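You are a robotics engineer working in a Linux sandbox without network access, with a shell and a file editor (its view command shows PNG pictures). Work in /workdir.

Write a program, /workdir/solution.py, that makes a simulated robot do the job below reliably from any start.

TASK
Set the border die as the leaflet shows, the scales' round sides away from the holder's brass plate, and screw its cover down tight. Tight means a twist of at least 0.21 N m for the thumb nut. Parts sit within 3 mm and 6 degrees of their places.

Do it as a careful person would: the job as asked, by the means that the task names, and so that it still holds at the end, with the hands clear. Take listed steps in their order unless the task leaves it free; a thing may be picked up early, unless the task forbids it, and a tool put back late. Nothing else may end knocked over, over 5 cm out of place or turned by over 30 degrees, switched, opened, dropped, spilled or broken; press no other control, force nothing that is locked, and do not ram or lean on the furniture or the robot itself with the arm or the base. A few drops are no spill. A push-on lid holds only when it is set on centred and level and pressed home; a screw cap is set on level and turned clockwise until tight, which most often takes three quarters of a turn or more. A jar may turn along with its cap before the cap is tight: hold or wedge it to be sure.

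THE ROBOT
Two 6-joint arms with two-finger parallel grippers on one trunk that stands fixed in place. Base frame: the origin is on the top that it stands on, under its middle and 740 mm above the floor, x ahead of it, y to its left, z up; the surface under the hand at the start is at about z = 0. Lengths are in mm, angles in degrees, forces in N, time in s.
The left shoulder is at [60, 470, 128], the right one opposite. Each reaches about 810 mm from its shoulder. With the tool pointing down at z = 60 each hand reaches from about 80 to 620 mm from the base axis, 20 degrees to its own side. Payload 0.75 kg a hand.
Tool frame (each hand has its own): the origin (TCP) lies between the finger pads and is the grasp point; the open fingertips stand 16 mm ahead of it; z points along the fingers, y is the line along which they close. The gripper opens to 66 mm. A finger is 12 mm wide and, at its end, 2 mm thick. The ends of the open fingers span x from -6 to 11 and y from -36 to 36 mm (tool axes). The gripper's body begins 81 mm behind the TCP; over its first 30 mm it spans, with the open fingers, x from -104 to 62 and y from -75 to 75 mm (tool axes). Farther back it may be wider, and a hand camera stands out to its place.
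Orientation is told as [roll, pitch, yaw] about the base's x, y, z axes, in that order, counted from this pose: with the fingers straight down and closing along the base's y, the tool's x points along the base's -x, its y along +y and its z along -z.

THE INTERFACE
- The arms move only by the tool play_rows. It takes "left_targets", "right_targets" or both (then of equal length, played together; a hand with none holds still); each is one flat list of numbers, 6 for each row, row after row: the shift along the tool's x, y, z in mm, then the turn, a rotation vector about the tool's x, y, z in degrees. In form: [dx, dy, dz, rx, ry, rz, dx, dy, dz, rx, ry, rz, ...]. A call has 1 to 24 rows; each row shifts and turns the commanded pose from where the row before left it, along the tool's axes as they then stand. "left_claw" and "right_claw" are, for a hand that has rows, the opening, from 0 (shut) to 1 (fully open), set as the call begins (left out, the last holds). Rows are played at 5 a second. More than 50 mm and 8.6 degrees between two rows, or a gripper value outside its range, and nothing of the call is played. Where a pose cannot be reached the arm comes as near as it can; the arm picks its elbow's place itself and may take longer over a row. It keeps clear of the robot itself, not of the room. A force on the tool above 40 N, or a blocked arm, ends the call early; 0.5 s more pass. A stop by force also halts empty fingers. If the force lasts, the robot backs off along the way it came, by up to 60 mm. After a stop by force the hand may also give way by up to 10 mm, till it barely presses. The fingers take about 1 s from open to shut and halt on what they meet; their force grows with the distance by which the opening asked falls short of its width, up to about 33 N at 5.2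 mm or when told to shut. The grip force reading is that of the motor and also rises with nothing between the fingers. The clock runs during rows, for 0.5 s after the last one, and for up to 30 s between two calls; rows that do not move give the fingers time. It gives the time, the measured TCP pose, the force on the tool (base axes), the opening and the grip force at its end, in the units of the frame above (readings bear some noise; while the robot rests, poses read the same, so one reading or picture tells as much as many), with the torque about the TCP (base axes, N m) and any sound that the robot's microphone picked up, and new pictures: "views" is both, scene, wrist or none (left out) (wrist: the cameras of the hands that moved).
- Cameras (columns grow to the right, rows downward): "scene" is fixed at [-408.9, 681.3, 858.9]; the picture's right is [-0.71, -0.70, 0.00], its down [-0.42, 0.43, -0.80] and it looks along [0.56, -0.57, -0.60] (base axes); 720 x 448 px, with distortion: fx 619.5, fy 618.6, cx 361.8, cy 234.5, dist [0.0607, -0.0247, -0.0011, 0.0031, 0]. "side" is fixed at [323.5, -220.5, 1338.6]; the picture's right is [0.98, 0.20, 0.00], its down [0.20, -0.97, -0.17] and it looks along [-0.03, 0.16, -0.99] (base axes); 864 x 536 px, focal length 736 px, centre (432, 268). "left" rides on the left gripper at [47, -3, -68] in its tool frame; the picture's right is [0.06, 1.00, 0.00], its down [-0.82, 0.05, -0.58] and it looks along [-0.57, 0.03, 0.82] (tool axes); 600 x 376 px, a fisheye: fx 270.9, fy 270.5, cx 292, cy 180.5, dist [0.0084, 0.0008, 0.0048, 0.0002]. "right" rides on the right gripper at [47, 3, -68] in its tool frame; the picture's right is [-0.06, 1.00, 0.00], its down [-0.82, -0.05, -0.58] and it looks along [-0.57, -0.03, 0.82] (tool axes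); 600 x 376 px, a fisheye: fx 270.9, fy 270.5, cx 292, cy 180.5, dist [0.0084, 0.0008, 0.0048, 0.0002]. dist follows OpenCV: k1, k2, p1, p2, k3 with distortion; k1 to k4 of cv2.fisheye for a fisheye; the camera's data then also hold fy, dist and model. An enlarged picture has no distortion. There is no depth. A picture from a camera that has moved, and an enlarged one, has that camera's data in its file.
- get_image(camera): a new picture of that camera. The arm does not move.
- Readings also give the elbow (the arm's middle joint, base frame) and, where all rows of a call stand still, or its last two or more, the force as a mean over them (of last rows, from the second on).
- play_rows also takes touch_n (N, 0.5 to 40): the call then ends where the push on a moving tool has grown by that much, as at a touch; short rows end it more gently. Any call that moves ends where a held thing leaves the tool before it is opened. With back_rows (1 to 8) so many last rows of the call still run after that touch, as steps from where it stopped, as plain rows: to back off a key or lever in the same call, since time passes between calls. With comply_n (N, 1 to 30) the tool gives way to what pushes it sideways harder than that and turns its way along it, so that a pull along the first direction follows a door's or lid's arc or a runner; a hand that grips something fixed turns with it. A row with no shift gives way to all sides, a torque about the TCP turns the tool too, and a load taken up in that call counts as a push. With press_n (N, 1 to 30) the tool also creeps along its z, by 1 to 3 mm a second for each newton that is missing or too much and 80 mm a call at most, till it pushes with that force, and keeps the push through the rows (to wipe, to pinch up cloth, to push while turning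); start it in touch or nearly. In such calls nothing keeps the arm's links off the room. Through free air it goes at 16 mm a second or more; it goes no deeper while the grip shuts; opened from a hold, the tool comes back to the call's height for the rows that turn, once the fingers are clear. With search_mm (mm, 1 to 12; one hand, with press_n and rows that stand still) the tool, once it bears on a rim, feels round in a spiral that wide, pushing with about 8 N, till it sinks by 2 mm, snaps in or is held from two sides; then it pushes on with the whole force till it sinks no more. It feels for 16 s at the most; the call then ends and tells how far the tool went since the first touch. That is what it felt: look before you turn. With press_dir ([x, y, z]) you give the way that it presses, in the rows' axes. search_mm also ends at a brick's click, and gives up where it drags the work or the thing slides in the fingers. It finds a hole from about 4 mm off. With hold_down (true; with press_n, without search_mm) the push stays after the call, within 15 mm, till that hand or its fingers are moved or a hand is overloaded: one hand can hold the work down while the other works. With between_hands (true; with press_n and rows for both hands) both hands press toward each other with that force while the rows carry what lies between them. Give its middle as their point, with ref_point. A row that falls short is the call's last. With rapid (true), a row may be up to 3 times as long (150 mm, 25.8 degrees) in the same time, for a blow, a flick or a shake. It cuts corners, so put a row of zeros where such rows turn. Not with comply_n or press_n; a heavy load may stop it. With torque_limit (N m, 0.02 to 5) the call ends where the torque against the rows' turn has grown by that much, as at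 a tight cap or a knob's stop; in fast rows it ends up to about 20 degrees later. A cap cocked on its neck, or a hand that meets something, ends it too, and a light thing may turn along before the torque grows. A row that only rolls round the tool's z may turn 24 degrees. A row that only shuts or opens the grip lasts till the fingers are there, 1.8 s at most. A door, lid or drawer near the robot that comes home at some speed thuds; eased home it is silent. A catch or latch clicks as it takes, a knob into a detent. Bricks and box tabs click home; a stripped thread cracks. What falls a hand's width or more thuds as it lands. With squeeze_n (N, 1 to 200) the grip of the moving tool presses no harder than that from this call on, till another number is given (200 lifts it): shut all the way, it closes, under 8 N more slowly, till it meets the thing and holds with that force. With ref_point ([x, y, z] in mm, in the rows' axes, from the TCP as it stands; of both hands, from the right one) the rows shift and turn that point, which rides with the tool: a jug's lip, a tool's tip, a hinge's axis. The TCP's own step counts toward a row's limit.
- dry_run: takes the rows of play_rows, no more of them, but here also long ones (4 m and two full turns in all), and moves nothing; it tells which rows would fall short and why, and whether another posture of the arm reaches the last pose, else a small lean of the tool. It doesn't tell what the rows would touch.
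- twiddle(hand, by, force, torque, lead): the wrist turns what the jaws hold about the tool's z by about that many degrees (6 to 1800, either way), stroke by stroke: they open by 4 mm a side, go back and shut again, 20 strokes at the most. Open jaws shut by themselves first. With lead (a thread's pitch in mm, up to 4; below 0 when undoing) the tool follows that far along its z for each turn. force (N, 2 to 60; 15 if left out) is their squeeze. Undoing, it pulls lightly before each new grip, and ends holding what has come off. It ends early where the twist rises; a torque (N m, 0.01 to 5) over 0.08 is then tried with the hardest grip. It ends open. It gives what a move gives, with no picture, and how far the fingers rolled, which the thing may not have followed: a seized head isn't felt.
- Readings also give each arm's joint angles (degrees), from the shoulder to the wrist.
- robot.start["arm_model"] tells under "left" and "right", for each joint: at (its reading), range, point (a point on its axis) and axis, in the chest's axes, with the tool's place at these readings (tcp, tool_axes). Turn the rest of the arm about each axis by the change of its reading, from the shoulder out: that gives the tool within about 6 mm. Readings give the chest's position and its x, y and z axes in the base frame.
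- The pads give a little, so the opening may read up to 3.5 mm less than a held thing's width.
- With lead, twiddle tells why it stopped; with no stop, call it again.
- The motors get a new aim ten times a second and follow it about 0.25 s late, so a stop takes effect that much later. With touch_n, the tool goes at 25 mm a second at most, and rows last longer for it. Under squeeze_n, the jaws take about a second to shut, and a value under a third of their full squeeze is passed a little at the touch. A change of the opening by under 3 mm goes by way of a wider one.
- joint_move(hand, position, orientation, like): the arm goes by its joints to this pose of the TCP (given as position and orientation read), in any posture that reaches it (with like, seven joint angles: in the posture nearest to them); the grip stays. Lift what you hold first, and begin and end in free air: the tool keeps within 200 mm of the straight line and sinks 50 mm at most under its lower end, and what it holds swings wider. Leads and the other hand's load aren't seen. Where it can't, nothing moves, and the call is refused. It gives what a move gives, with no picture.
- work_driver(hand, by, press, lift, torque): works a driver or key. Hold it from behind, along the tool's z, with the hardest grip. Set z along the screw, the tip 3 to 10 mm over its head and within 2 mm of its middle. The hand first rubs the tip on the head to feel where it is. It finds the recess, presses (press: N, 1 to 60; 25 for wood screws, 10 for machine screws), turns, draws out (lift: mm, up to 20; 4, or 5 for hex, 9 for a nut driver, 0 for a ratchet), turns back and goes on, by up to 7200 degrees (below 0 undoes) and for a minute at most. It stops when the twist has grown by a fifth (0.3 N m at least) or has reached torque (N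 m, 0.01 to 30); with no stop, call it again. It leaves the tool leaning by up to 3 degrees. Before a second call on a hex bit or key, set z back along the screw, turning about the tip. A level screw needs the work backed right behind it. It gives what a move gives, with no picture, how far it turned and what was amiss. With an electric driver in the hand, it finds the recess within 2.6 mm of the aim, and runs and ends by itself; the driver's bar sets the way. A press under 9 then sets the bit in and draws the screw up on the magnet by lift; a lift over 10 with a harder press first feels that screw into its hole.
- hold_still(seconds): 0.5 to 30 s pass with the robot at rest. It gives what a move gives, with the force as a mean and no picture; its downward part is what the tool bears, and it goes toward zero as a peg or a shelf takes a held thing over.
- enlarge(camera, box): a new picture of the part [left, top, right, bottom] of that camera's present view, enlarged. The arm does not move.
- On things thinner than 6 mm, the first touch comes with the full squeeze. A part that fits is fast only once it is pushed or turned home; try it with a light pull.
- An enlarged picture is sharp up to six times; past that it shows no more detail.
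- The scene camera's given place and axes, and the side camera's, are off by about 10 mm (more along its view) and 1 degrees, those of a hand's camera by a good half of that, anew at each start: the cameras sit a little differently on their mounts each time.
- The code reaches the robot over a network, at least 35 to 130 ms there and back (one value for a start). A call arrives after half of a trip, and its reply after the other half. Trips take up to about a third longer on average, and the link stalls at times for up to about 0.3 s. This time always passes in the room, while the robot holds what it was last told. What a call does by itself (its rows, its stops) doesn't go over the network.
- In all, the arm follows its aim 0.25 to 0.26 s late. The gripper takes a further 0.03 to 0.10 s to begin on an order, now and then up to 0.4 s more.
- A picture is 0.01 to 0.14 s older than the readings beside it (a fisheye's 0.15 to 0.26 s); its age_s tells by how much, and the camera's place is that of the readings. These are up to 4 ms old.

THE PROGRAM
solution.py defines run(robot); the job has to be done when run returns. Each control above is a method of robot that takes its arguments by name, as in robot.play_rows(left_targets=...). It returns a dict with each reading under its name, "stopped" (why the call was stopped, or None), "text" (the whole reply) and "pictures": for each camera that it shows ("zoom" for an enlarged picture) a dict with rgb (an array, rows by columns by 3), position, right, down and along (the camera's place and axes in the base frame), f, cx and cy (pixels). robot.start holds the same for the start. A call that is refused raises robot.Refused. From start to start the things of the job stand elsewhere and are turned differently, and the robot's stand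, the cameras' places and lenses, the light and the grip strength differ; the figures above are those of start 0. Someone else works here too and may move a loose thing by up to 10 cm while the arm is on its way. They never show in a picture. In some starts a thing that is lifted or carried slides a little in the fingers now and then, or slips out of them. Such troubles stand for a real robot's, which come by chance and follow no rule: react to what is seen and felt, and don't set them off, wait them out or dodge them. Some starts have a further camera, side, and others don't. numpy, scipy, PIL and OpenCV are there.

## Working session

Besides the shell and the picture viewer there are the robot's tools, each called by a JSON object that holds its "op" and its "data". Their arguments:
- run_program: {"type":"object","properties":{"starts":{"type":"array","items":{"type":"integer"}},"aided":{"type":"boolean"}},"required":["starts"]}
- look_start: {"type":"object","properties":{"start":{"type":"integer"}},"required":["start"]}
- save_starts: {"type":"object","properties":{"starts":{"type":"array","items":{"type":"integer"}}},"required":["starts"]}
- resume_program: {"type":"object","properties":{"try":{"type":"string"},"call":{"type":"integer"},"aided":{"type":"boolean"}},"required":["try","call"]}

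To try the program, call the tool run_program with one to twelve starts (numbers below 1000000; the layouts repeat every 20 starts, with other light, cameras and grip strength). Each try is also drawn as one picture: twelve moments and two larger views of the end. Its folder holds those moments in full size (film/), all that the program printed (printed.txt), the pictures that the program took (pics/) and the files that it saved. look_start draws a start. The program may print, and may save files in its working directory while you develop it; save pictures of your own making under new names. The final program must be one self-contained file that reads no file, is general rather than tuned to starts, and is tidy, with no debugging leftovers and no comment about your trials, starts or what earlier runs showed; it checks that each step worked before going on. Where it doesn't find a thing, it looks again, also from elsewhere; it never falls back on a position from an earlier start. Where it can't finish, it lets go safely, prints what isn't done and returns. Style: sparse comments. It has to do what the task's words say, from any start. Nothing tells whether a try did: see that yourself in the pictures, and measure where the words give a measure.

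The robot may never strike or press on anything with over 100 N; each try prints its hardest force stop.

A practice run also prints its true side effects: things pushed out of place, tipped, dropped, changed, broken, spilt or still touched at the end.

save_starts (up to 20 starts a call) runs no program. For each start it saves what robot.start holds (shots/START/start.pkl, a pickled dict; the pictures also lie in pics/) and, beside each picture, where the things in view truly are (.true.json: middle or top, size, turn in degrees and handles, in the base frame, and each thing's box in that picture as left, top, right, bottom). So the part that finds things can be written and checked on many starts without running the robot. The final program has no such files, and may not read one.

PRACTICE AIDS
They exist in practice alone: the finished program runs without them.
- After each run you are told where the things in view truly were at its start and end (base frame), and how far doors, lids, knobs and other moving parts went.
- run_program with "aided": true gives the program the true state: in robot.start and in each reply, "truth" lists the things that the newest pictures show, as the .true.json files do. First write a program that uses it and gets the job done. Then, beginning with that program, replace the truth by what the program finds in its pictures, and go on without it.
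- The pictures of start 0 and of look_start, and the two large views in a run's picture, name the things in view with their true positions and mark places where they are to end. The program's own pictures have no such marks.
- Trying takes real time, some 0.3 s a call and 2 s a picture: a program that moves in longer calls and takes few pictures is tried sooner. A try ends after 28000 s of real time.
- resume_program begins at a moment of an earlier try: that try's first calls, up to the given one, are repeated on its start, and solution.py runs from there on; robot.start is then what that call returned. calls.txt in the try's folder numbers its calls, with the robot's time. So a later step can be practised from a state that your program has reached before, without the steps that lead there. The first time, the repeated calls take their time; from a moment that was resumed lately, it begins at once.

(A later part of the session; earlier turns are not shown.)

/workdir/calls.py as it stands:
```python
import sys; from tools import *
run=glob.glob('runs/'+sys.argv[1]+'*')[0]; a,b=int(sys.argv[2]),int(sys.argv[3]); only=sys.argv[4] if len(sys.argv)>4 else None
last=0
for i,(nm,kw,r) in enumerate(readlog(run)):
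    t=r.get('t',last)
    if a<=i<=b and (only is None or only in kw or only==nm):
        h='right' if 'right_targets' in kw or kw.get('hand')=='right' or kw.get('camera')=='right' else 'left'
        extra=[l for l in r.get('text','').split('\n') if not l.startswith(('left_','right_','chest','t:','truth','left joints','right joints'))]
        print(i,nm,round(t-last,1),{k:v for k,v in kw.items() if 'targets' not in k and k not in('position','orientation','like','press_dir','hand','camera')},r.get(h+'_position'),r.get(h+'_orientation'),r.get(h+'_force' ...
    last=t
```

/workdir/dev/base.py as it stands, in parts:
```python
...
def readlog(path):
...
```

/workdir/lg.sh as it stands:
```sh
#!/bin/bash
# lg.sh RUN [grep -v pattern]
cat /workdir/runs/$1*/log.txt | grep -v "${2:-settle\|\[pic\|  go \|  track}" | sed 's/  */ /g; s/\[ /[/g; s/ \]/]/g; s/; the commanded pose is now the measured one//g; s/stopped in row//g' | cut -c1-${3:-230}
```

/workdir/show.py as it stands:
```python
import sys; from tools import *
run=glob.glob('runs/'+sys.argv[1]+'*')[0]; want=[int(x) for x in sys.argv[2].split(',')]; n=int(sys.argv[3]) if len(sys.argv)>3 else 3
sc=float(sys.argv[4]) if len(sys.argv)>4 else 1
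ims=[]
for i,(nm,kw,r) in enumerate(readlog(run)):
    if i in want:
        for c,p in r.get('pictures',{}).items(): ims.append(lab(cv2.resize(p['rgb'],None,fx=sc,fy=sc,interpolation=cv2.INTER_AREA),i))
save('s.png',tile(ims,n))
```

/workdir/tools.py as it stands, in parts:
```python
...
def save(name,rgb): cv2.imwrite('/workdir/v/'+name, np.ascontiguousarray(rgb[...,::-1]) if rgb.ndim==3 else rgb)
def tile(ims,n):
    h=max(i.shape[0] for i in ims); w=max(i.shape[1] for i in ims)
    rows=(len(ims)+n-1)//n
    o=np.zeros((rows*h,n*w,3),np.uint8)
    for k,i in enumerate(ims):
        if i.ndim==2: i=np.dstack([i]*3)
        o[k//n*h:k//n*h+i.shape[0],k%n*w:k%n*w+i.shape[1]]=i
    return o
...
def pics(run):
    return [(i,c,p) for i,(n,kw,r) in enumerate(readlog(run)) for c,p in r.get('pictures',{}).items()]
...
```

{"op": "run_program", "data": {"starts": [40,41,42,43,45,46,47,48,49,50,51,52], "aided": true}}

```text
start 40: the program ran to its end; ended at 1144 s after 524 calls; force stops 0; side effects: none; picture: runs/024_start40/film.png
truly, at the start (base frame, mm): red scale die middle [186.0, 26.0, 23.0], turned -72.0 degrees; blue ring die middle [269.0, -124.0, 35.0], turned 119.0 degrees; green star die middle [462.0, -205.0, 20.0], turned -91.0 degrees; yellow diamond die middle [296.0, 211.0, 35.0], turned 150.0 degrees; blue ring die middle [243.0, 120.0, 35.0], turned 4.0 degrees; red scale die middle [407.0, 181.0, 35.0], turned 7.0 degrees; slotted cover middle [402.0, 30.0, 25.0], turned -90.0 degrees; thumb nut middle [190.0, 115.0, 13.0], turned 112.0 degrees; thumb nut middle [398.0, -293.0, 13.0], turned -54.0 degrees; tumbler middle [306.0, -332.0, 29.0], turned -90.0 degrees; die holder middle [294.0, 30.0, 42.0], turned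 -90.0 degrees; tumbler middle [225.0, -332.0, 29.0], turned -90.0 degrees; cream work board middle [320.0, 30.0, 10.0], turned -90.0 degrees; tumbler middle [306.0, -413.0, 29.0], turned -90.0 degrees; tumbler middle [225.0, -413.0, 29.0], turned -90.0 degrees; tumbler middle [306.0, -494.0, 29.0], turned -90.0 degrees
truly, at the end (base frame, mm): red scale die middle [296.0, 95.0, 45.0], turned -90.0 degrees; blue ring die middle [295.0, -8.0, 45.0], turned 180.0 degrees; green star die middle [296.0, 43.0, 45.0], turned -90.0 degrees; yellow diamond die middle [296.0, 17.0, 45.0], turned -180.0 degrees; blue ring die middle [296.0, 69.0, 45.0], turned 90.0 degrees; red scale die middle [295.0, -35.0, 45.0], turned -90.0 degrees; slotted cover middle [296.0, 30.0, 49.0], turned -90.0 degrees; thumb nut middle [296.0, 128.0, 66.0], turned -69.0 degrees; thumb nut middle [295.0, -68.0, 66.0], turned 131.0 degrees; tumbler middle [306.0, -413.0, 29.0], turned -90.0 degrees; tumbler middle [225.0, -413.0, 29.0], turned -90.0 degrees; tumbler middle [306.0, -494.0, 29.0], turned -90.0 degrees; tumbler middle [306.0, -332.0, 29.0], turned -90.0 degrees; tumbler middle [225.0, -494.0, 29.0], turned -90.0 degrees; tumbler middle [225.0, -332.0, 29.0], turned -90.0 degrees; shipping label middle [343.0, -620.0, 75.0], turned -90.0 degrees
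The border die is set and both nuts are tight.

start 41: the program ran to its end; ended at 917 s after 375 calls; force stops 0; side effects: none; picture: runs/024_start41/film.png
truly, at the start (base frame, mm): red scale die middle [409.0, -186.0, 35.0], turned -35.0 degrees; blue ring die middle [235.0, 105.0, 35.0], turned -129.0 degrees; green star die middle [462.0, -138.0, 17.0], turned -4.0 degrees; yellow diamond die middle [356.0, -45.0, 35.0], turned -68.0 degrees; blue ring die middle [167.0, -68.0, 10.0], turned -91.0 degrees; red scale die middle [317.0, 274.0, 35.0], turned 48.0 degrees; slotted cover middle [402.0, 30.0, 25.0], turned -90.0 degrees; thumb nut middle [416.0, 234.0, 25.0], turned -164.0 degrees; thumb nut middle [230.0, -88.0, 25.0], turned 70.0 degrees; die holder middle [294.0, 30.0, 42.0], turned -90.0 degrees; cream work board middle [320.0, 30.0, 10.0], turned -90.0 degrees; border die leaflet middle [589.0, -4.0, 133.0], turned -95.0 degrees; tumbler middle [306.0, -332.0, 29.0], turned -90.0 degrees; tumbler middle [225.0, -332.0, 29.0], turned -90.0 degrees; tumbler middle [306.0, -413.0, 29.0], turned -90.0 degrees; tumbler middle [225.0, -413.0, 29.0], turned -90.0 degrees
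truly, at the end (base frame, mm): red scale die middle [409.0, -186.0, 35.0], turned -35.0 degrees; blue ring die middle [295.0, 69.0, 45.0], turned -90.0 degrees; green star die middle [294.0, 43.0, 45.0], turned -90.0 degrees; yellow diamond die middle [295.0, 17.0, 45.0], turned 0.0 degrees; blue ring die middle [161.0, -20.0, 10.0], turned 0.0 degrees; red scale die middle [295.0, 95.0, 45.0], turned -90.0 degrees; slotted cover middle [402.0, 30.0, 25.0], turned -90.0 degrees; thumb nut middle [416.0, 234.0, 25.0], turned -164.0 degrees; thumb nut middle [230.0, -88.0, 25.0], turned 70.0 degrees; tumbler middle [306.0, -413.0, 29.0], turned -90.0 degrees; tumbler middle [225.0, -413.0, 29.0], turned -90.0 degrees; tumbler middle [306.0, -332.0, 29.0], turned -90.0 degrees; tumbler middle [306.0, -494.0, 29.0], turned -90.0 degrees; tumbler middle [225.0, -332.0, 29.0], turned -90.0 degrees; tumbler middle [225.0, -494.0, 29.0], turned -90.0 degrees; shipping label middle [343.0, -620.0, 75.0], turned -90.0 degrees
Stopped: the blue part is not between the fingers. Not done: setting the dies, setting the cover, running the nuts down, tightening the nuts, the last check.

start 42: the program ran to its end; ended at 723 s after 275 calls; force stops 0; side effects: none; picture: runs/024_start42/film.png
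truly, at the start (base frame, mm): red scale die middle [183.0, 46.0, 23.0], turned -75.0 degrees; blue ring die middle [156.0, -149.0, 10.0], turned -108.0 degrees; green star die middle [314.0, -374.0, 23.0], turned -146.0 degrees; yellow diamond die middle [214.0, 126.0, 35.0], turned 70.0 degrees; blue ring die middle [295.0, -290.0, 35.0], turned -44.0 degrees; red scale die middle [439.0, 107.0, 35.0], turned 71.0 degrees; slotted cover middle [402.0, -70.0, 25.0], turned -90.0 degrees; thumb nut middle [323.0, 104.0, 25.0], turned 125.0 degrees; thumb nut middle [186.0, -296.0, 14.0], turned 7.0 degrees; tumbler middle [306.0, -432.0, 29.0], turned -90.0 degrees; unfinished tray middle [375.0, 425.0, 21.0], turned -150.0 degrees; tumbler middle [225.0, -432.0, 29.0], turned -90.0 degrees; tumbler middle [306.0, -513.0, 29.0], turned -90.0 degrees; tumbler middle [225.0, -513.0, 29.0], turned -90.0 degrees; tumbler middle [306.0, -594.0, 29.0], turned -90.0 degrees; tumbler middle [225.0, -594.0, 29.0], turned -90.0 degrees
truly, at the end (base frame, mm): red scale die middle [295.0, -5.0, 45.0], turned -90.0 degrees; blue ring die middle [161.0, -23.0, 10.0], turned 0.0 degrees; green star die middle [314.0, -374.0, 23.0], turned -146.0 degrees; yellow diamond die middle [214.0, 126.0, 35.0], turned 70.0 degrees; blue ring die middle [295.0, -290.0, 35.0], turned -44.0 degrees; red scale die middle [439.0, 107.0, 35.0], turned 71.0 degrees; slotted cover middle [402.0, -70.0, 25.0], turned -90.0 degrees; thumb nut middle [323.0, 104.0, 25.0], turned 125.0 degrees; thumb nut middle [187.0, -295.0, 13.0], turned 17.0 degrees; tumbler middle [306.0, -432.0, 29.0], turned -90.0 degrees; tumbler middle [225.0, -432.0, 29.0], turned -90.0 degrees; tumbler middle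 [306.0, -513.0, 29.0], turned -90.0 degrees; tumbler middle [225.0, -513.0, 29.0], turned -90.0 degrees; unfinished tray middle [375.0, 425.0, 21.0], turned -150.0 degrees; tumbler middle [306.0, -594.0, 29.0], turned -90.0 degrees; tumbler middle [225.0, -594.0, 29.0], turned -90.0 degrees
Stopped: the blue part is not between the fingers. Not done: setting the dies, setting the cover, running the nuts down, tightening the nuts, the last check.

start 43: the program ran to its end; ended at 1046 s after 429 calls; force stops 0; side effects: none; picture: runs/024_start43/film.png
truly, at the start (base frame, mm): red scale die middle [240.0, 91.0, 35.0], turned 53.0 degrees; blue ring die middle [314.0, 256.0, 35.0], turned 58.0 degrees; green star die middle [172.0, -134.0, 23.0], turned 166.0 degrees; yellow diamond die middle [240.0, -6.0, 35.0], turned 19.0 degrees; blue ring die middle [149.0, -57.0, 10.0], turned 12.0 degrees; red scale die middle [412.0, 194.0, 35.0], turned -12.0 degrees; slotted cover middle [402.0, 30.0, 25.0], turned -90.0 degrees; thumb nut middle [182.0, 228.0, 13.0], turned -168.0 degrees; thumb nut middle [247.0, -238.0, 25.0], turned 123.0 degrees; die holder middle [294.0, 30.0, 42.0], turned -90.0 degrees; cream work board middle [320.0, 30.0, 10.0], turned -90.0 degrees; border die leaflet middle [576.0, -49.0, 133.0], turned -88.0 degrees; tumbler middle [306.0, -332.0, 29.0], turned -90.0 degrees; tumbler middle [225.0, -332.0, 29.0], turned -90.0 degrees; tumbler middle [306.0, -413.0, 29.0], turned -90.0 degrees; tumbler middle [225.0, -413.0, 29.0], turned -90.0 degrees
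truly, at the end (base frame, mm): red scale die middle [295.0, 95.0, 45.0], turned -90.0 degrees; blue ring die middle [295.0, 69.0, 45.0], turned 91.0 degrees; green star die middle [295.0, 43.0, 45.0], turned 90.0 degrees; yellow diamond die middle [295.0, 17.0, 45.0], turned 90.0 degrees; blue ring die middle [160.0, -18.0, 10.0], turned 90.0 degrees; red scale die middle [412.0, 194.0, 35.0], turned -12.0 degrees; slotted cover middle [402.0, 30.0, 25.0], turned -90.0 degrees; thumb nut middle [182.0, 228.0, 13.0], turned -168.0 degrees; thumb nut middle [247.0, -238.0, 25.0], turned 123.0 degrees; tumbler middle [306.0, -413.0, 29.0], turned -90.0 degrees; tumbler middle [225.0, -413.0, 29.0], turned -90.0 degrees; tumbler middle [306.0, -494.0, 29.0], turned -90.0 degrees; tumbler middle [306.0, -332.0, 29.0], turned -90.0 degrees; tumbler middle [225.0, -494.0, 29.0], turned -90.0 degrees; tumbler middle [225.0, -332.0, 29.0], turned -90.0 degrees; shipping label middle [343.0, -620.0, 75.0], turned -90.0 degrees
Stopped: the blue part is not between the fingers. Not done: setting the dies, setting the cover, running the nuts down, tightening the nuts, the last check.

start 45: the program ran to its end; ended at 1274 s after 585 calls; force stops 0; side effects: none; picture: runs/024_start45/film.png
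truly, at the start (base frame, mm): red scale die middle [376.0, -266.0, 23.0], turned 64.0 degrees; blue ring die middle [156.0, -103.0, 10.0], turned 0.0 degrees; green star die middle [162.0, 11.0, 23.0], turned 97.0 degrees; yellow diamond die middle [180.0, 166.0, 23.0], turned -50.0 degrees; blue ring die middle [283.0, -280.0, 23.0], turned -134.0 degrees; red scale die middle [222.0, 110.0, 35.0], turned -132.0 degrees; slotted cover middle [402.0, 30.0, 25.0], turned -90.0 degrees; thumb nut middle [416.0, 252.0, 25.0], turned 178.0 degrees; thumb nut middle [263.0, -147.0, 25.0], turned 30.0 degrees; die holder middle [294.0, 30.0, 42.0], turned -90.0 degrees; cream work board middle [320.0, 30.0, 10.0], turned -90.0 degrees; border die leaflet middle [572.0, 32.0, 133.0], turned -95.0 degrees; tumbler middle [306.0, -332.0, 29.0], turned -90.0 degrees; tumbler middle [225.0, -332.0, 29.0], turned -90.0 degrees; tumbler middle [306.0, -413.0, 29.0], turned -90.0 degrees; tumbler middle [225.0, -413.0, 29.0], turned -90.0 degrees
truly, at the end (base frame, mm): red scale die middle [295.0, -34.0, 45.0], turned -90.0 degrees; blue ring die middle [295.0, 69.0, 45.0], turned 0.0 degrees; green star die middle [295.0, 43.0, 45.0], turned 180.0 degrees; yellow diamond die middle [295.0, 18.0, 45.0], turned 0.0 degrees; blue ring die middle [295.0, -8.0, 45.0], turned 0.0 degrees; red scale die middle [296.0, 95.0, 45.0], turned -90.0 degrees; slotted cover middle [296.0, 29.0, 48.0], turned -90.0 degrees; thumb nut middle [295.0, 128.0, 66.0], turned -103.0 degrees; thumb nut middle [294.0, -68.0, 66.0], turned -101.0 degrees; tumbler middle [306.0, -413.0, 29.0], turned -90.0 degrees; tumbler middle [225.0, -413.0, 29.0], turned -90.0 degrees; tumbler middle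 [306.0, -494.0, 29.0], turned -90.0 degrees; tumbler middle [306.0, -332.0, 29.0], turned -90.0 degrees; tumbler middle [225.0, -494.0, 29.0], turned -90.0 degrees; tumbler middle [225.0, -332.0, 29.0], turned -90.0 degrees; shipping label middle [343.0, -620.0, 75.0], turned -90.0 degrees
The border die is set and both nuts are tight.

start 46: the program ran to its end; ended at 1234 s after 567 calls; force stops 0; side effects: none; picture: runs/024_start46/film.png
truly, at the start (base frame, mm): red scale die middle [403.0, -180.0, 35.0], turned -68.0 degrees; blue ring die middle [353.0, 76.0, 35.0], turned -176.0 degrees; green star die middle [223.0, -62.0, 35.0], turned 51.0 degrees; yellow diamond die middle [165.0, 159.0, 23.0], turned -156.0 degrees; blue ring die middle [156.0, 94.0, 10.0], turned 96.0 degrees; red scale die middle [211.0, 181.0, 35.0], turned 171.0 degrees; slotted cover middle [402.0, 30.0, 25.0], turned -90.0 degrees; thumb nut middle [351.0, 270.0, 25.0], turned -56.0 degrees; thumb nut middle [243.0, -226.0, 25.0], turned 76.0 degrees; die holder middle [294.0, 30.0, 42.0], turned -90.0 degrees; tumbler middle [306.0, -332.0, 29.0], turned -90.0 degrees; cream work board middle [320.0, 30.0, 10.0], turned -90.0 degrees; tumbler middle [225.0, -332.0, 29.0], turned -90.0 degrees; tumbler middle [306.0, -413.0, 29.0], turned -90.0 degrees; border die leaflet middle [578.0, 50.0, 133.0], turned -91.0 degrees; tumbler middle [225.0, -413.0, 29.0], turned -90.0 degrees
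truly, at the end (base frame, mm): red scale die middle [295.0, -35.0, 45.0], turned -90.0 degrees; blue ring die middle [295.0, 69.0, 45.0], turned -90.0 degrees; green star die middle [295.0, 43.0, 45.0], turned 90.0 degrees; yellow diamond die middle [295.0, 17.0, 45.0], turned -90.0 degrees; blue ring die middle [295.0, -9.0, 45.0], turned 180.0 degrees; red scale die middle [295.0, 95.0, 45.0], turned -90.0 degrees; slotted cover middle [295.0, 30.0, 48.0], turned -90.0 degrees; thumb nut middle [295.0, 128.0, 66.0], turned 1.0 degrees; thumb nut middle [295.0, -68.0, 66.0], turned -53.0 degrees; tumbler middle [306.0, -413.0, 29.0], turned -90.0 degrees; tumbler middle [225.0, -413.0, 29.0], turned -90.0 degrees; tumbler middle [306.0, -494.0, 29.0], turned -90.0 degrees; tumbler middle [225.0, -494.0, 29.0], turned -90.0 degrees; tumbler middle [306.0, -332.0, 29.0], turned -90.0 degrees; tumbler middle [225.0, -332.0, 29.0], turned -90.0 degrees; shipping label middle [343.0, -620.0, 75.0], turned -90.0 degrees
The border die is set and both nuts are tight.

start 47: the program ran to its end; ended at 967 s after 430 calls; force stops 0; side effects: none; picture: runs/024_start47/film.png
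truly, at the start (base frame, mm): red scale die middle [171.0, 29.0, 23.0], turned -114.0 degrees; blue ring die middle [176.0, 131.0, 23.0], turned 84.0 degrees; green star die middle [211.0, -206.0, 35.0], turned -125.0 degrees; yellow diamond die middle [220.0, 235.0, 35.0], turned -33.0 degrees; blue ring die middle [353.0, -201.0, 35.0], turned -22.0 degrees; red scale die middle [183.0, -16.0, 23.0], turned -139.0 degrees; slotted cover middle [402.0, 30.0, 25.0], turned -90.0 degrees; thumb nut middle [168.0, 235.0, 13.0], turned -50.0 degrees; thumb nut middle [178.0, -105.0, 13.0], turned 74.0 degrees; die holder middle [294.0, 30.0, 42.0], turned -90.0 degrees; cream work board middle [320.0, 30.0, 10.0], turned -90.0 degrees; border die leaflet middle [577.0, 48.0, 133.0], turned -94.0 degrees; tumbler middle [306.0, -332.0, 29.0], turned -90.0 degrees; tumbler middle [225.0, -332.0, 29.0], turned -90.0 degrees; tumbler middle [306.0, -413.0, 29.0], turned -90.0 degrees; tumbler middle [225.0, -413.0, 29.0], turned -90.0 degrees
truly, at the end (base frame, mm): red scale die middle [295.0, 96.0, 45.0], turned -90.0 degrees; blue ring die middle [295.0, 69.0, 45.0], turned 0.0 degrees; green star die middle [295.0, 44.0, 45.0], turned -90.0 degrees; yellow diamond die middle [295.0, 17.0, 45.0], turned -1.0 degrees; blue ring die middle [295.0, -8.0, 45.0], turned 0.0 degrees; red scale die middle [295.0, -34.0, 45.0], turned -90.0 degrees; slotted cover middle [295.0, 30.0, 49.0], turned 90.0 degrees; thumb nut middle [295.0, 128.0, 66.0], turned 141.0 degrees; thumb nut middle [294.0, -68.0, 66.0], turned -100.0 degrees; tumbler middle [306.0, -413.0, 29.0], turned -90.0 degrees; tumbler middle [306.0, -494.0, 29.0], turned -90.0 degrees; tumbler middle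 [225.0, -413.0, 29.0], turned -90.0 degrees; tumbler middle [306.0, -332.0, 29.0], turned -90.0 degrees; tumbler middle [225.0, -494.0, 29.0], turned -90.0 degrees; tumbler middle [225.0, -332.0, 29.0], turned -90.0 degrees; shipping label middle [343.0, -620.0, 75.0], turned -90.0 degrees
The border die is set and both nuts are tight.

start 48: the program ran to its end; ended at 1081 s after 499 calls; force stops 0; side effects: none; picture: runs/024_start48/film.png
truly, at the start (base frame, mm): red scale die middle [397.0, -304.0, 10.0], turned 99.0 degrees; blue ring die middle [168.0, 35.0, 23.0], turned 144.0 degrees; green star die middle [440.0, -265.0, 23.0], turned -1.0 degrees; yellow diamond die middle [183.0, 87.0, 23.0], turned 131.0 degrees; blue ring die middle [240.0, -20.0, 35.0], turned 31.0 degrees; red scale die middle [223.0, 81.0, 35.0], turned 105.0 degrees; slotted cover middle [402.0, 30.0, 25.0], turned -90.0 degrees; thumb nut middle [247.0, 184.0, 25.0], turned -136.0 degrees; thumb nut middle [376.0, -146.0, 25.0], turned -126.0 degrees; die holder middle [294.0, 30.0, 42.0], turned -90.0 degrees; cream work board middle [320.0, 30.0, 10.0], turned -90.0 degrees; border die leaflet middle [584.0, 57.0, 133.0], turned -87.0 degrees; tumbler middle [306.0, -332.0, 29.0], turned -90.0 degrees; tumbler middle [225.0, -332.0, 29.0], turned -90.0 degrees; tumbler middle [306.0, -413.0, 29.0], turned -90.0 degrees; tumbler middle [225.0, -413.0, 29.0], turned -90.0 degrees
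truly, at the end (base frame, mm): red scale die middle [295.0, -35.0, 45.0], turned -90.0 degrees; blue ring die middle [295.0, -9.0, 45.0], turned 180.0 degrees; green star die middle [295.0, 43.0, 45.0], turned 90.0 degrees; yellow diamond die middle [295.0, 17.0, 45.0], turned -180.0 degrees; blue ring die middle [295.0, 69.0, 45.0], turned 90.0 degrees; red scale die middle [295.0, 95.0, 45.0], turned -90.0 degrees; slotted cover middle [296.0, 29.0, 48.0], turned 90.0 degrees; thumb nut middle [295.0, 128.0, 66.0], turned -35.0 degrees; thumb nut middle [295.0, -68.0, 66.0], turned 70.0 degrees; tumbler middle [306.0, -413.0, 29.0], turned -90.0 degrees; tumbler middle [306.0, -494.0, 29.0], turned -90.0 degrees; tumbler middle [225.0, -413.0, 29.0], turned -90.0 degrees; tumbler middle [306.0, -332.0, 29.0], turned -90.0 degrees; tumbler middle [225.0, -494.0, 29.0], turned -90.0 degrees; tumbler middle [225.0, -332.0, 29.0], turned -90.0 degrees; shipping label middle [343.0, -620.0, 75.0], turned -90.0 degrees
The border die is set and both nuts are tight.

start 49: the program ran to its end; ended at 1083 s after 483 calls; force stops 0; side effects: none; picture: runs/024_start49/film.png
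truly, at the start (base frame, mm): red scale die middle [320.0, -232.0, 35.0], turned 154.0 degrees; blue ring die middle [176.0, 209.0, 23.0], turned 117.0 degrees; green star die middle [172.0, -93.0, 23.0], turned -132.0 degrees; yellow diamond die middle [428.0, 236.0, 35.0], turned 179.0 degrees; blue ring die middle [464.0, -266.0, 23.0], turned 51.0 degrees; red scale die middle [245.0, 29.0, 35.0], turned 103.0 degrees; slotted cover middle [402.0, 30.0, 25.0], turned -90.0 degrees; thumb nut middle [364.0, 211.0, 25.0], turned -171.0 degrees; thumb nut middle [301.0, -152.0, 25.0], turned -125.0 degrees; die holder middle [294.0, 30.0, 42.0], turned -90.0 degrees; cream work board middle [320.0, 30.0, 10.0], turned -90.0 degrees; tumbler middle [306.0, -332.0, 29.0], turned -90.0 degrees; tumbler middle [225.0, -332.0, 29.0], turned -90.0 degrees; border die leaflet middle [588.0, -8.0, 133.0], turned -91.0 degrees; tumbler middle [306.0, -413.0, 29.0], turned -90.0 degrees; tumbler middle [225.0, -413.0, 29.0], turned -90.0 degrees
truly, at the end (base frame, mm): red scale die middle [295.0, -35.0, 45.0], turned -90.0 degrees; blue ring die middle [295.0, 69.0, 45.0], turned 180.0 degrees; green star die middle [295.0, 43.0, 45.0], turned 180.0 degrees; yellow diamond die middle [295.0, 17.0, 45.0], turned 180.0 degrees; blue ring die middle [295.0, -9.0, 45.0], turned 0.0 degrees; red scale die middle [295.0, 95.0, 45.0], turned -90.0 degrees; slotted cover middle [296.0, 29.0, 48.0], turned 90.0 degrees; thumb nut middle [295.0, 128.0, 66.0], turned -94.0 degrees; thumb nut middle [294.0, -68.0, 66.0], turned 101.0 degrees; tumbler middle [306.0, -413.0, 29.0], turned -90.0 degrees; tumbler middle [225.0, -413.0, 29.0], turned -90.0 degrees; tumbler middle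 [306.0, -494.0, 29.0], turned -90.0 degrees; tumbler middle [306.0, -332.0, 29.0], turned -90.0 degrees; tumbler middle [225.0, -494.0, 29.0], turned -90.0 degrees; tumbler middle [225.0, -332.0, 29.0], turned -90.0 degrees; shipping label middle [343.0, -620.0, 75.0], turned -90.0 degrees
The border die is set and both nuts are tight.

start 50: the program ran to its end; ended at 1246 s after 471 calls; force stops 0; side effects: none; picture: runs/024_start50/film.png
truly, at the start (base frame, mm): red scale die middle [474.0, -268.0, 23.0], turned 18.0 degrees; blue ring die middle [296.0, 219.0, 35.0], turned -45.0 degrees; green star die middle [380.0, -292.0, 10.0], turned 83.0 degrees; yellow diamond die middle [205.0, 49.0, 35.0], turned -167.0 degrees; blue ring die middle [307.0, -163.0, 35.0], turned -43.0 degrees; red scale die middle [181.0, 192.0, 23.0], turned 151.0 degrees; slotted cover middle [402.0, 30.0, 25.0], turned -90.0 degrees; thumb nut middle [168.0, 244.0, 13.0], turned 156.0 degrees; thumb nut middle [181.0, -70.0, 13.0], turned -89.0 degrees; die holder middle [294.0, 30.0, 42.0], turned -90.0 degrees; cream work board middle [320.0, 30.0, 10.0], turned -90.0 degrees; border die leaflet middle [569.0, 55.0, 133.0], turned -93.0 degrees; tumbler middle [306.0, -332.0, 29.0], turned -90.0 degrees; tumbler middle [225.0, -332.0, 29.0], turned -90.0 degrees; tumbler middle [306.0, -413.0, 29.0], turned -90.0 degrees; tumbler middle [225.0, -413.0, 29.0], turned -90.0 degrees
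truly, at the end (base frame, mm): red scale die middle [474.0, -268.0, 23.0], turned 18.0 degrees; blue ring die middle [295.0, 69.0, 45.0], turned 0.0 degrees; green star die middle [380.0, -292.0, 10.0], turned 83.0 degrees; yellow diamond die middle [205.0, 49.0, 35.0], turned -167.0 degrees; blue ring die middle [307.0, -163.0, 35.0], turned -43.0 degrees; red scale die middle [295.0, 95.0, 45.0], turned -90.0 degrees; slotted cover middle [402.0, 30.0, 25.0], turned -90.0 degrees; thumb nut middle [168.0, 244.0, 13.0], turned 156.0 degrees; thumb nut middle [181.0, -70.0, 13.0], turned -89.0 degrees; tumbler middle [306.0, -413.0, 29.0], turned -90.0 degrees; tumbler middle [225.0, -413.0, 29.0], turned -90.0 degrees; tumbler middle [306.0, -494.0, 29.0], turned -90.0 degrees; tumbler middle [306.0, -332.0, 29.0], turned -90.0 degrees; tumbler middle [225.0, -494.0, 29.0], turned -90.0 degrees; tumbler middle [225.0, -332.0, 29.0], turned -90.0 degrees; shipping label middle [343.0, -620.0, 75.0], turned -90.0 degrees
Stopped: the green part is not where it was. Not done: setting the dies, setting the cover, running the nuts down, tightening the nuts, the last check.

start 51: the program ran to its end; ended at 1036 s after 489 calls; force stops 0; side effects: none; picture: runs/024_start51/film.png
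truly, at the start (base frame, mm): red scale die middle [243.0, -57.0, 35.0], turned -20.0 degrees; blue ring die middle [427.0, 272.0, 35.0], turned -25.0 degrees; green star die middle [470.0, -239.0, 10.0], turned 171.0 degrees; yellow diamond die middle [154.0, 138.0, 23.0], turned -165.0 degrees; blue ring die middle [369.0, -296.0, 23.0], turned 61.0 degrees; red scale die middle [209.0, 130.0, 35.0], turned 2.0 degrees; slotted cover middle [402.0, 30.0, 25.0], turned -90.0 degrees; thumb nut middle [156.0, 195.0, 13.0], turned 146.0 degrees; thumb nut middle [181.0, -35.0, 13.0], turned 15.0 degrees; die holder middle [294.0, 30.0, 42.0], turned -90.0 degrees; cream work board middle [320.0, 30.0, 10.0], turned -90.0 degrees; tumbler middle [306.0, -332.0, 29.0], turned -90.0 degrees; tumbler middle [306.0, -413.0, 29.0], turned -90.0 degrees; tumbler middle [225.0, -332.0, 29.0], turned -90.0 degrees; border die leaflet middle [584.0, -6.0, 133.0], turned -92.0 degrees; tumbler middle [225.0, -413.0, 29.0], turned -90.0 degrees
truly, at the end (base frame, mm): red scale die middle [294.0, -34.0, 45.0], turned -90.0 degrees; blue ring die middle [295.0, 69.0, 45.0], turned 0.0 degrees; green star die middle [295.0, 43.0, 45.0], turned 180.0 degrees; yellow diamond die middle [295.0, 17.0, 45.0], turned -90.0 degrees; blue ring die middle [295.0, -8.0, 45.0], turned 90.0 degrees; red scale die middle [295.0, 95.0, 45.0], turned -90.0 degrees; slotted cover middle [295.0, 30.0, 48.0], turned -90.0 degrees; thumb nut middle [295.0, 128.0, 66.0], turned -154.0 degrees; thumb nut middle [294.0, -68.0, 66.0], turned -146.0 degrees; tumbler middle [306.0, -413.0, 29.0], turned -90.0 degrees; tumbler middle [306.0, -494.0, 29.0], turned -90.0 degrees; tumbler middle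 [225.0, -413.0, 29.0], turned -90.0 degrees; tumbler middle [306.0, -332.0, 29.0], turned -90.0 degrees; tumbler middle [225.0, -494.0, 29.0], turned -90.0 degrees; tumbler middle [225.0, -332.0, 29.0], turned -90.0 degrees; shipping label middle [343.0, -620.0, 75.0], turned -90.0 degrees
The border die is set and both nuts are tight.

start 52: the program ran to its end; ended at 1279 s after 570 calls; force stops 0; side effects: none; picture: runs/024_start52/film.png
truly, at the start (base frame, mm): red scale die middle [169.0, -50.0, 10.0], turned -180.0 degrees; blue ring die middle [149.0, 4.0, 10.0], turned -172.0 degrees; green star die middle [244.0, -173.0, 35.0], turned -29.0 degrees; yellow diamond die middle [185.0, 233.0, 23.0], turned -14.0 degrees; blue ring die middle [387.0, -152.0, 35.0], turned 124.0 degrees; red scale die middle [150.0, 289.0, 10.0], turned -85.0 degrees; slotted cover middle [402.0, 30.0, 25.0], turned -90.0 degrees; thumb nut middle [291.0, 214.0, 25.0], turned -46.0 degrees; thumb nut middle [270.0, -119.0, 25.0], turned 119.0 degrees; die holder middle [294.0, 30.0, 42.0], turned -90.0 degrees; cream work board middle [320.0, 30.0, 10.0], turned -90.0 degrees; border die leaflet middle [562.0, -39.0, 133.0], turned -92.0 degrees; tumbler middle [306.0, -332.0, 29.0], turned -90.0 degrees; tumbler middle [225.0, -332.0, 29.0], turned -90.0 degrees; tumbler middle [306.0, -413.0, 29.0], turned -90.0 degrees; tumbler middle [225.0, -413.0, 29.0], turned -90.0 degrees
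truly, at the end (base frame, mm): red scale die middle [295.0, 95.0, 45.0], turned -90.0 degrees; blue ring die middle [295.0, 69.0, 45.0], turned 0.0 degrees; green star die middle [295.0, 43.0, 45.0], turned 0.0 degrees; yellow diamond die middle [295.0, 18.0, 45.0], turned 0.0 degrees; blue ring die middle [295.0, -8.0, 45.0], turned 180.0 degrees; red scale die middle [295.0, -35.0, 45.0], turned -90.0 degrees; slotted cover middle [296.0, 30.0, 49.0], turned -90.0 degrees; thumb nut middle [295.0, 128.0, 66.0], turned 125.0 degrees; thumb nut middle [294.0, -68.0, 66.0], turned -82.0 degrees; tumbler middle [306.0, -413.0, 29.0], turned -90.0 degrees; tumbler middle [225.0, -413.0, 29.0], turned -90.0 degrees; tumbler middle [306.0, -494.0, 29.0], turned -90.0 degrees; tumbler middle [306.0, -332.0, 29.0], turned -90.0 degrees; tumbler middle [225.0, -494.0, 29.0], turned -90.0 degrees; tumbler middle [225.0, -332.0, 29.0], turned -90.0 degrees; shipping label middle [343.0, -620.0, 75.0], turned -90.0 degrees
The border die is set and both nuts are tight.
```

```bash
cd /workdir; cp -r src src_024; for r in runs/024*; do echo "$r grip $(grep '^  grip' $r/log.txt | awk '{print $3}' | sort -n | tail -1) | $(grep 'TROUBLE\|DOUBT\|missing\|stopped' $r/log.txt | sed 's/TROUBLE//; s/the //g; s/part //; s/; commanded pose is now measured one//' | cut -c1-60 | uniq -c | tr -s ' ' | tr '\n' ';' | cut -c1-500)"; done
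```

```text
runs/024_start40 grip 28.3 | 
runs/024_start41 grip 33.2 |  1 [215 stopped: stopped in row 9 (right hand): held thing le; 1 a slipped out of fingers; 5 blue is not between fingers;
runs/024_start42 grip 31.5 |  6 blue is not between fingers;
runs/024_start43 grip 33.4 |  1 [109 stopped: stopped in row 11 (right hand): held thing l; 1 a slipped out of fingers; 6 blue is not between fingers;
runs/024_start45 grip 33.4 |  1 blue does not sit in fingers as it should; 1 [313 stopped: stopped in row 9 (left hand): held thing lef; 1 a slipped out of fingers;
runs/024_start46 grip 33.3 |  1 red does not sit in fingers as it should; 1 [136 stopped: stopped in row 12 (left hand): force on tool; 1 [251 stopped: stopped in row 11 (right hand): held thing l; 1 a slipped out of fingers; 1 [319 stopped: stopped in row 12 (left hand): force on tool;
runs/024_start47 grip 33.8 | 
runs/024_start48 grip 33.3 |  1 [227 stopped: stopped in row 12 (left hand): force on tool;
runs/024_start49 grip 33.2 |  1 [110 stopped: stopped in row 11 (left hand): force on tool; 1 [209 stopped: stopped in row 12 (left hand): force on tool;
runs/024_start50 grip 32.9 |  1 green is not where it was; 3 missing ['green']; 1 green is not where it was; 3 missing ['green']; 1 green is not where it was; 3 missing ['green']; 1 green is not where it was; 3 missing ['green']; 1 green is not where it was; 3 missing ['green']; 1 green is not where it was;
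runs/024_start51 grip 21.6 | 
runs/024_start52 grip 33.4 |  1 [167 stopped: stopped in row 11 (left hand): held thing le; 1 a slipped out of fingers;
```

```bash
cd /workdir && ./lg.sh 024_start42 "settle\|  go \|  track\|depth\|found tumb\|friction\|holder" 170 | awk '/checkpoint die0/{f=1} f' | head -70
```

```text
== checkpoint die0 83 cpu 17.54
plan blue right 24.1 90 False [160. 0. 9.75] 90.0
 [pic 85]
 look blue 0.89 [0.63 0.01 0.35] 89.64 -106.65
plan blue right 22.89 90 False [160. 0. 9.75] 90.0
 [pic 88]
 held 0.69 17 [1.67 -0.08 -3.52 -0.58 -2.84 0.01] [-7.82 0.68 8.71]
 [pic 91]
 held 0.73 17 [-0.06 0.07 0.2 -0.54 -2.89 0.26] [-8.88 -1.49 11.4]
 grip 15.4 31.1
 [pic 94]
 held 0.66 17 [0.04 0.28 -0.09 -0.08 -5.67 0.13] [-8.89 0.26 10.33]
 [pic 97]
 held 0.55 17 [-0.78 -0.12 -0.33 -0.01 -5.98 0.12] [-9.54 0.12 8.87]
 down [0.16 4.08 -0.14 0.61 -0.04 0.07]
plan blue right 13.27 45 False [160. 0. 0.] 0.0
 [pic 106]
 look blue 0.71 [2.09 -12.62 -3.] 90.79 -170.58
plan blue right 20.59 60 False [160. 0. 0.] 0.0
 [pic 110]
 look blue 0.95 [-1.93 14. -0.81] 90.13 -0.22
plan blue right 13.9 45 False [160. 0. 0.] 0.0
 [pic 114]
 look blue 0.71 [0.12 0.65 0.07] 89.69 -0.07
plan blue right 12.42 45 False [160. 0. 0.] 0.0
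 [pic 118]
 held 0.1 17 [0.73 0.39 -5.28 0.34 -14.42 -0.38] [-8.18 0.5 13.32]
TROUBLE the blue part is not between the fingers
 [pic 123]
 [pic 125]
 [pic 127]
 [pic 129]
 [pic 132]
 [pic 134]
 [pic 136]
 [pic 138]
found cover 0.82 [401.72 -69.18 24.41] 0.0 -0.04
found red 0.97 [442.19 109.23 24.04] 0.0 163.05
found blue 0.99 [160.01 -20.96 9.35] 89.74 0.2
found blue 0.96 [294.76 -289.4 35.38] 0.0 46.6
found green 1.0 [313.9 -373.05 23.28] 0.0 33.55
found yellow 0.92 [213.38 127.7 36.27] 0.0 72.4
found nut 0.77 [322.05 104.87 23.86] 0.0 0.0
found nut 0.61 [186.28 -304.33 14.09] 90.62 82.56
plan blue right 13.67 45 False [160. 0. 0.] 0.0
 [pic 142]
 look blue 0.69 [0.67 0.16 0.41] 89.71 -0.23
plan blue right 12.44 45 False [160. 0. 0.] 0.0
 [pic 146]
 held 0.1 17 [0.42 0.47 -5.48 -0.12 -14.59 -1.17] [-7.67 -0.4 12.81]
TROUBLE the blue part is not between the fingers
 [pic 151]
 [pic 153]
 [pic 155]
 [pic 157]
 [pic 160]
 [pic 162]
 [pic 164]
 [pic 166]
found cover 0.84 [401.38 -69.14 24.31] 0.0 -0.02
found red 0.96 [442.12 109.52 24.16] 0.0 162.86
found blue 1.0 [160.01 -20.62 9.96] 90.06 -0.09
found blue 0.98 [294.8 -289.18 35.2] 0.0 46.67
found green 1.0 [313.93 -372.79 23.1] 0.0 33.32
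found yellow 0.89 [213.21 127.78 34.78] 0.0 71.83
found nut 0.78 [322.22 105.01 24.02] 0.0 0.0
found nut 0.63 [288.37 334.99 13.97] 0.0 0.0
plan blue right 13.71 45 False [160. 0. 0.] 0.0
 [pic 170]
 look blue 0.66 [0.39 -0.4 -0.27] 89.62 0.02
```

```bash
cd /workdir && python3 show.py 024_start42 85,88,94,106,110,114,118,142,146 3 0.62; python3 calls.py 024_start42 113 119 | cut -c1-200
```

```text
113 play_rows 1.2 {'right_claw': 0.6015151515151516} [158.7, -73.6, 59.2] [-0.4, -45.6, 92.2] [0.0, -0.4, 1.1] 39.2 
114 enlarge 0.0 {'box': [150, 0, 450, 188]} None None None None 
115 play_rows 4.6 {'right_claw': 0.4348484848484848} [159.7, -58.5, 44.6] [-1.3, -44.9, 92.7] [-0.2, -0.6, -0.9] 28.3 
116 play_rows 1.8 {} [159.7, -59.2, 44.0] [-0.9, -45.0, 92.0] [0.3, -0.6, -1.6] 28.3 
117 play_rows 2.9 {'touch_n': 8} [160.2, -37.8, 21.2] [-0.8, -45.0, 91.7] [0.3, -3.5, 0.5] 28.3 
118 enlarge 0.0 {'box': [180, 0, 420, 190]} None None None None 
119 play_rows 1.2 {'right_claw': 0.4287878787878788} [160.3, -37.6, 21.3] [-0.8, -45.1, 91.7] [-0.2, -1.7, 1.2] 28.3 
```

View /workdir/v/s.png

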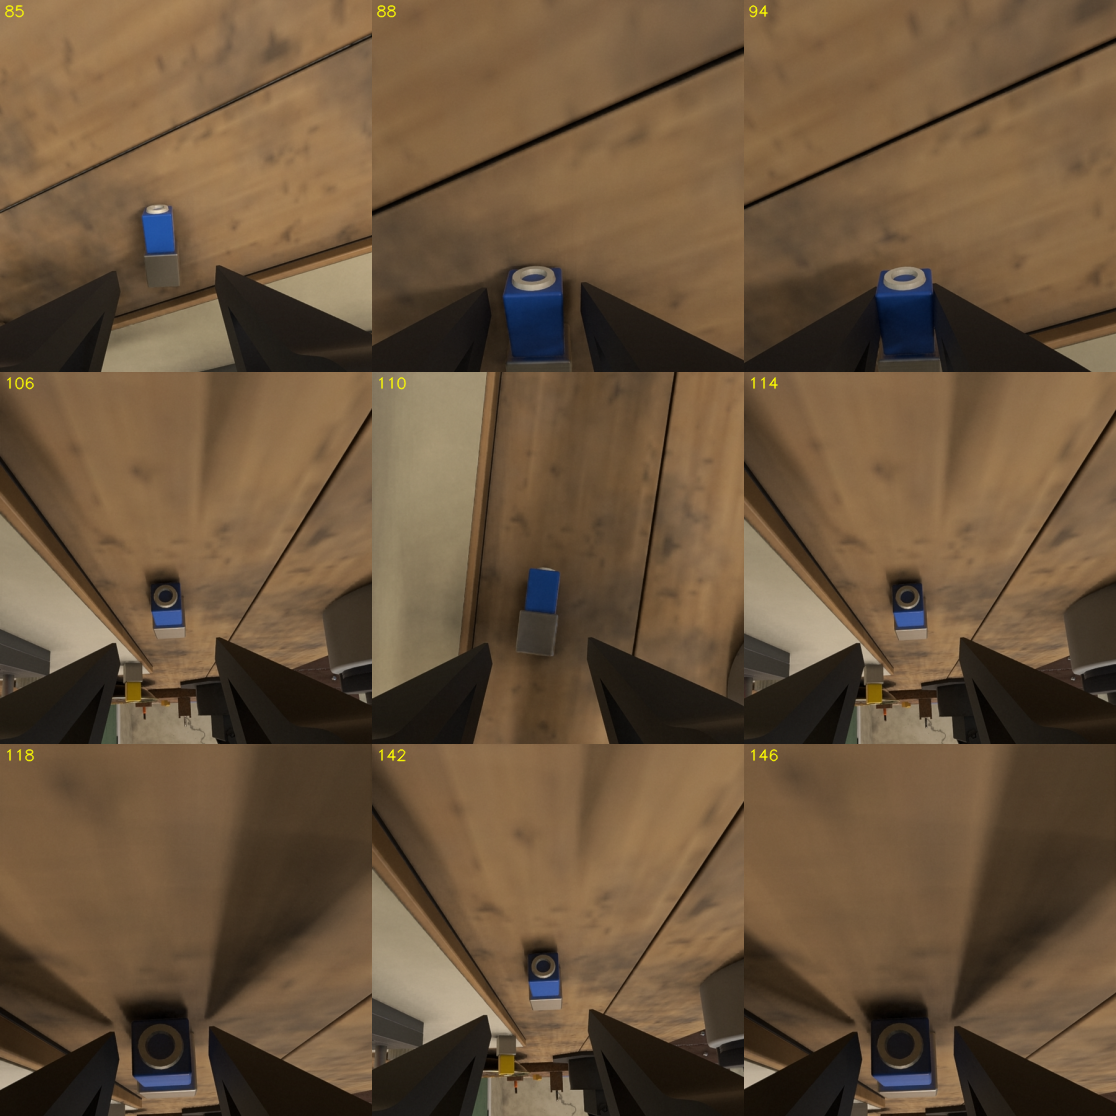

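```bash
cd /workdir && ./lg.sh 024_start50 "settle\|  go \|  track\|depth\|found tumb\|friction\|holder\|found [^g]" 170 | awk '/checkpoint die1/{f=1} f' | tr '\n' ';' | cut -c1-1200; echo; for s in 41 43 45 46; do ./lg.sh 024_start$s "settle\|  go \|  track\|depth\|found\|friction\|holder" 170 | grep -B2 "TROUBLE.*\(between\|should\)" | head -3; done
```

```text
== checkpoint die1 98 cpu 19.87;plan green right 19.36 45 False [145. 0. 0.] 0.0; [pic 102]; look green 0.62 [-3.78 -11.72 -3.33] 91.58 171.34;plan green right 14.76 45 False [145. 0. 0.] 0.0; [pic 105];TROUBLE the green part is not where it was; [pic 109]; [pic 111]; [pic 113]; [pic 115]; [pic 118]; [pic 120]; [pic 122]; [pic 124];missing ['green']; [pic 126]; [pic 128]; [pic 130]; [pic 132]; [pic 134]; [pic 136]; [pic 139]; [pic 141]; [pic 143]; [pic 145]; [pic 147]; [pic 149];missing ['green']; [pic 151]; [pic 153]; [pic 155]; [pic 157]; [pic 159]; [pic 162]; [pic 164]; [pic 166]; [pic 168]; [pic 170];missing ['green'];found green 0.96 [379.59 -289.29 10.54] 90.98 -5.72;plan green right 14.6 45 False [145. 0. 0.] 0.0; [pic 174]; look green 0.66 [-1.85 -12.92 -3.88] 91.06 177.92;plan green right 14.53 45 False [145. 0. 0.] 0.0; [pic 178];TROUBLE the green part is not where it was; [pic 182]; [pic 184]; [pic 186]; [pic 188]; [pic 191]; [pic 193]; [pic 195]; [pic 197];missing ['green']; [pic 199]; [pic 201]; [pic 203]; [pic 205]; [pic 207]; [pic 209]; [pic 212]; [pic 214]; [pic 216]; [pic 218]; [pic 220]; [pic 222];missing ['green']; [pic 224]; [pic 226]; [pic 228]; [pic 230]; [pic

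 [pic 260]
 held 0.41 17 [0.92 0.27 -2. 0.39 -0.19 0.36] [-5.24 -0.49 17.61]
TROUBLE the blue part is not between the fingers
 [pic 273]
 held 0.42 17 [2.09 -0.28 -1.58 0.02 0.1 -0.28] [-4.88 -0.2 18.3]
TROUBLE the blue part is not between the fingers
 [pic 222]
 held 0.45 17 [-0.67 0.1 2.12 -0.29 0.37 0.12] [2.89 0.29 23.89]
TROUBLE the blue part does not sit in the fingers as it should
 held 0.91 2 [0.08 0.04 -0.21 -0.4 1.4 -0.5] [3.92 0.41 19.56]
 grip 15.1 32.8
TROUBLE the red part does not sit in the fingers as it should
```

```bash
cd /workdir && cat > pics.py <<'E'
import sys; from tools import *
# pics.py cols scale run:i,j run:k ...
ims=[]
for a in sys.argv[3:]:
    run,w=a.split(':'); want=[int(x) for x in w.split(',')]
    for i,(nm,kw,r) in enumerate(readlog(glob.glob('runs/'+run+'*')[0])):
        if i in want:
            for c,p in r.get('pictures',{}).items():
                if c=='zoom': ims.append(lab(cv2.resize(p['rgb'],None,fx=float(sys.argv[2]),fy=float(sys.argv[2]),interpolation=cv2.INTER_AREA),run[-2:]+':%d'%i))
save('s.png',tile(ims,int(sys.argv[1])))
E
python3 pics.py 3 0.6 024_start50:102,105,174 024_start41:260 024_start43:273 024_start45:222; ./lg.sh 024_start46 "settle\|  go \|  track\|depth\|found\|friction\|holder" 170 | grep -B6 -A3 "TROUBLE.*\(between\|should\)" | head -12;  ./lg.sh 024_start45 "settle\|  go \|  track\|depth\|found\|friction\|holder" 170 | grep -B8 -A1 "TROUBLE.*\(between\|should\)" | head -12
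```

```text
 [pic 60]
 look red 1.01 [-0.39 -0.21 -0.81] 0.0 -98.02
plan red left 0.0 0 True [294.54 100.34 21.76] 0.0
 [pic 64]
 held 0.91 2 [0.08 0.04 -0.21 -0.4 1.4 -0.5] [3.92 0.41 19.56]
 grip 15.1 32.8
TROUBLE the red part does not sit in the fingers as it should
 [pic 70]
 [pic 72]
 [pic 74]
 [pic 202]
 held 0.55 17 [1.25 0.04 1.78 -0.3 1.35 -0.04] [3.85 0.23 20.6]
 [pic 211]
 [pic 212]
 held 0.66 17 [-0.9 -0.07 1.3 0.22 3.22 0.01] [3.49 0.13 21.78]
 [pic 221]
 [pic 222]
 held 0.45 17 [-0.67 0.1 2.12 -0.29 0.37 0.12] [2.89 0.29 23.89]
TROUBLE the blue part does not sit in the fingers as it should
 [pic 225]
```

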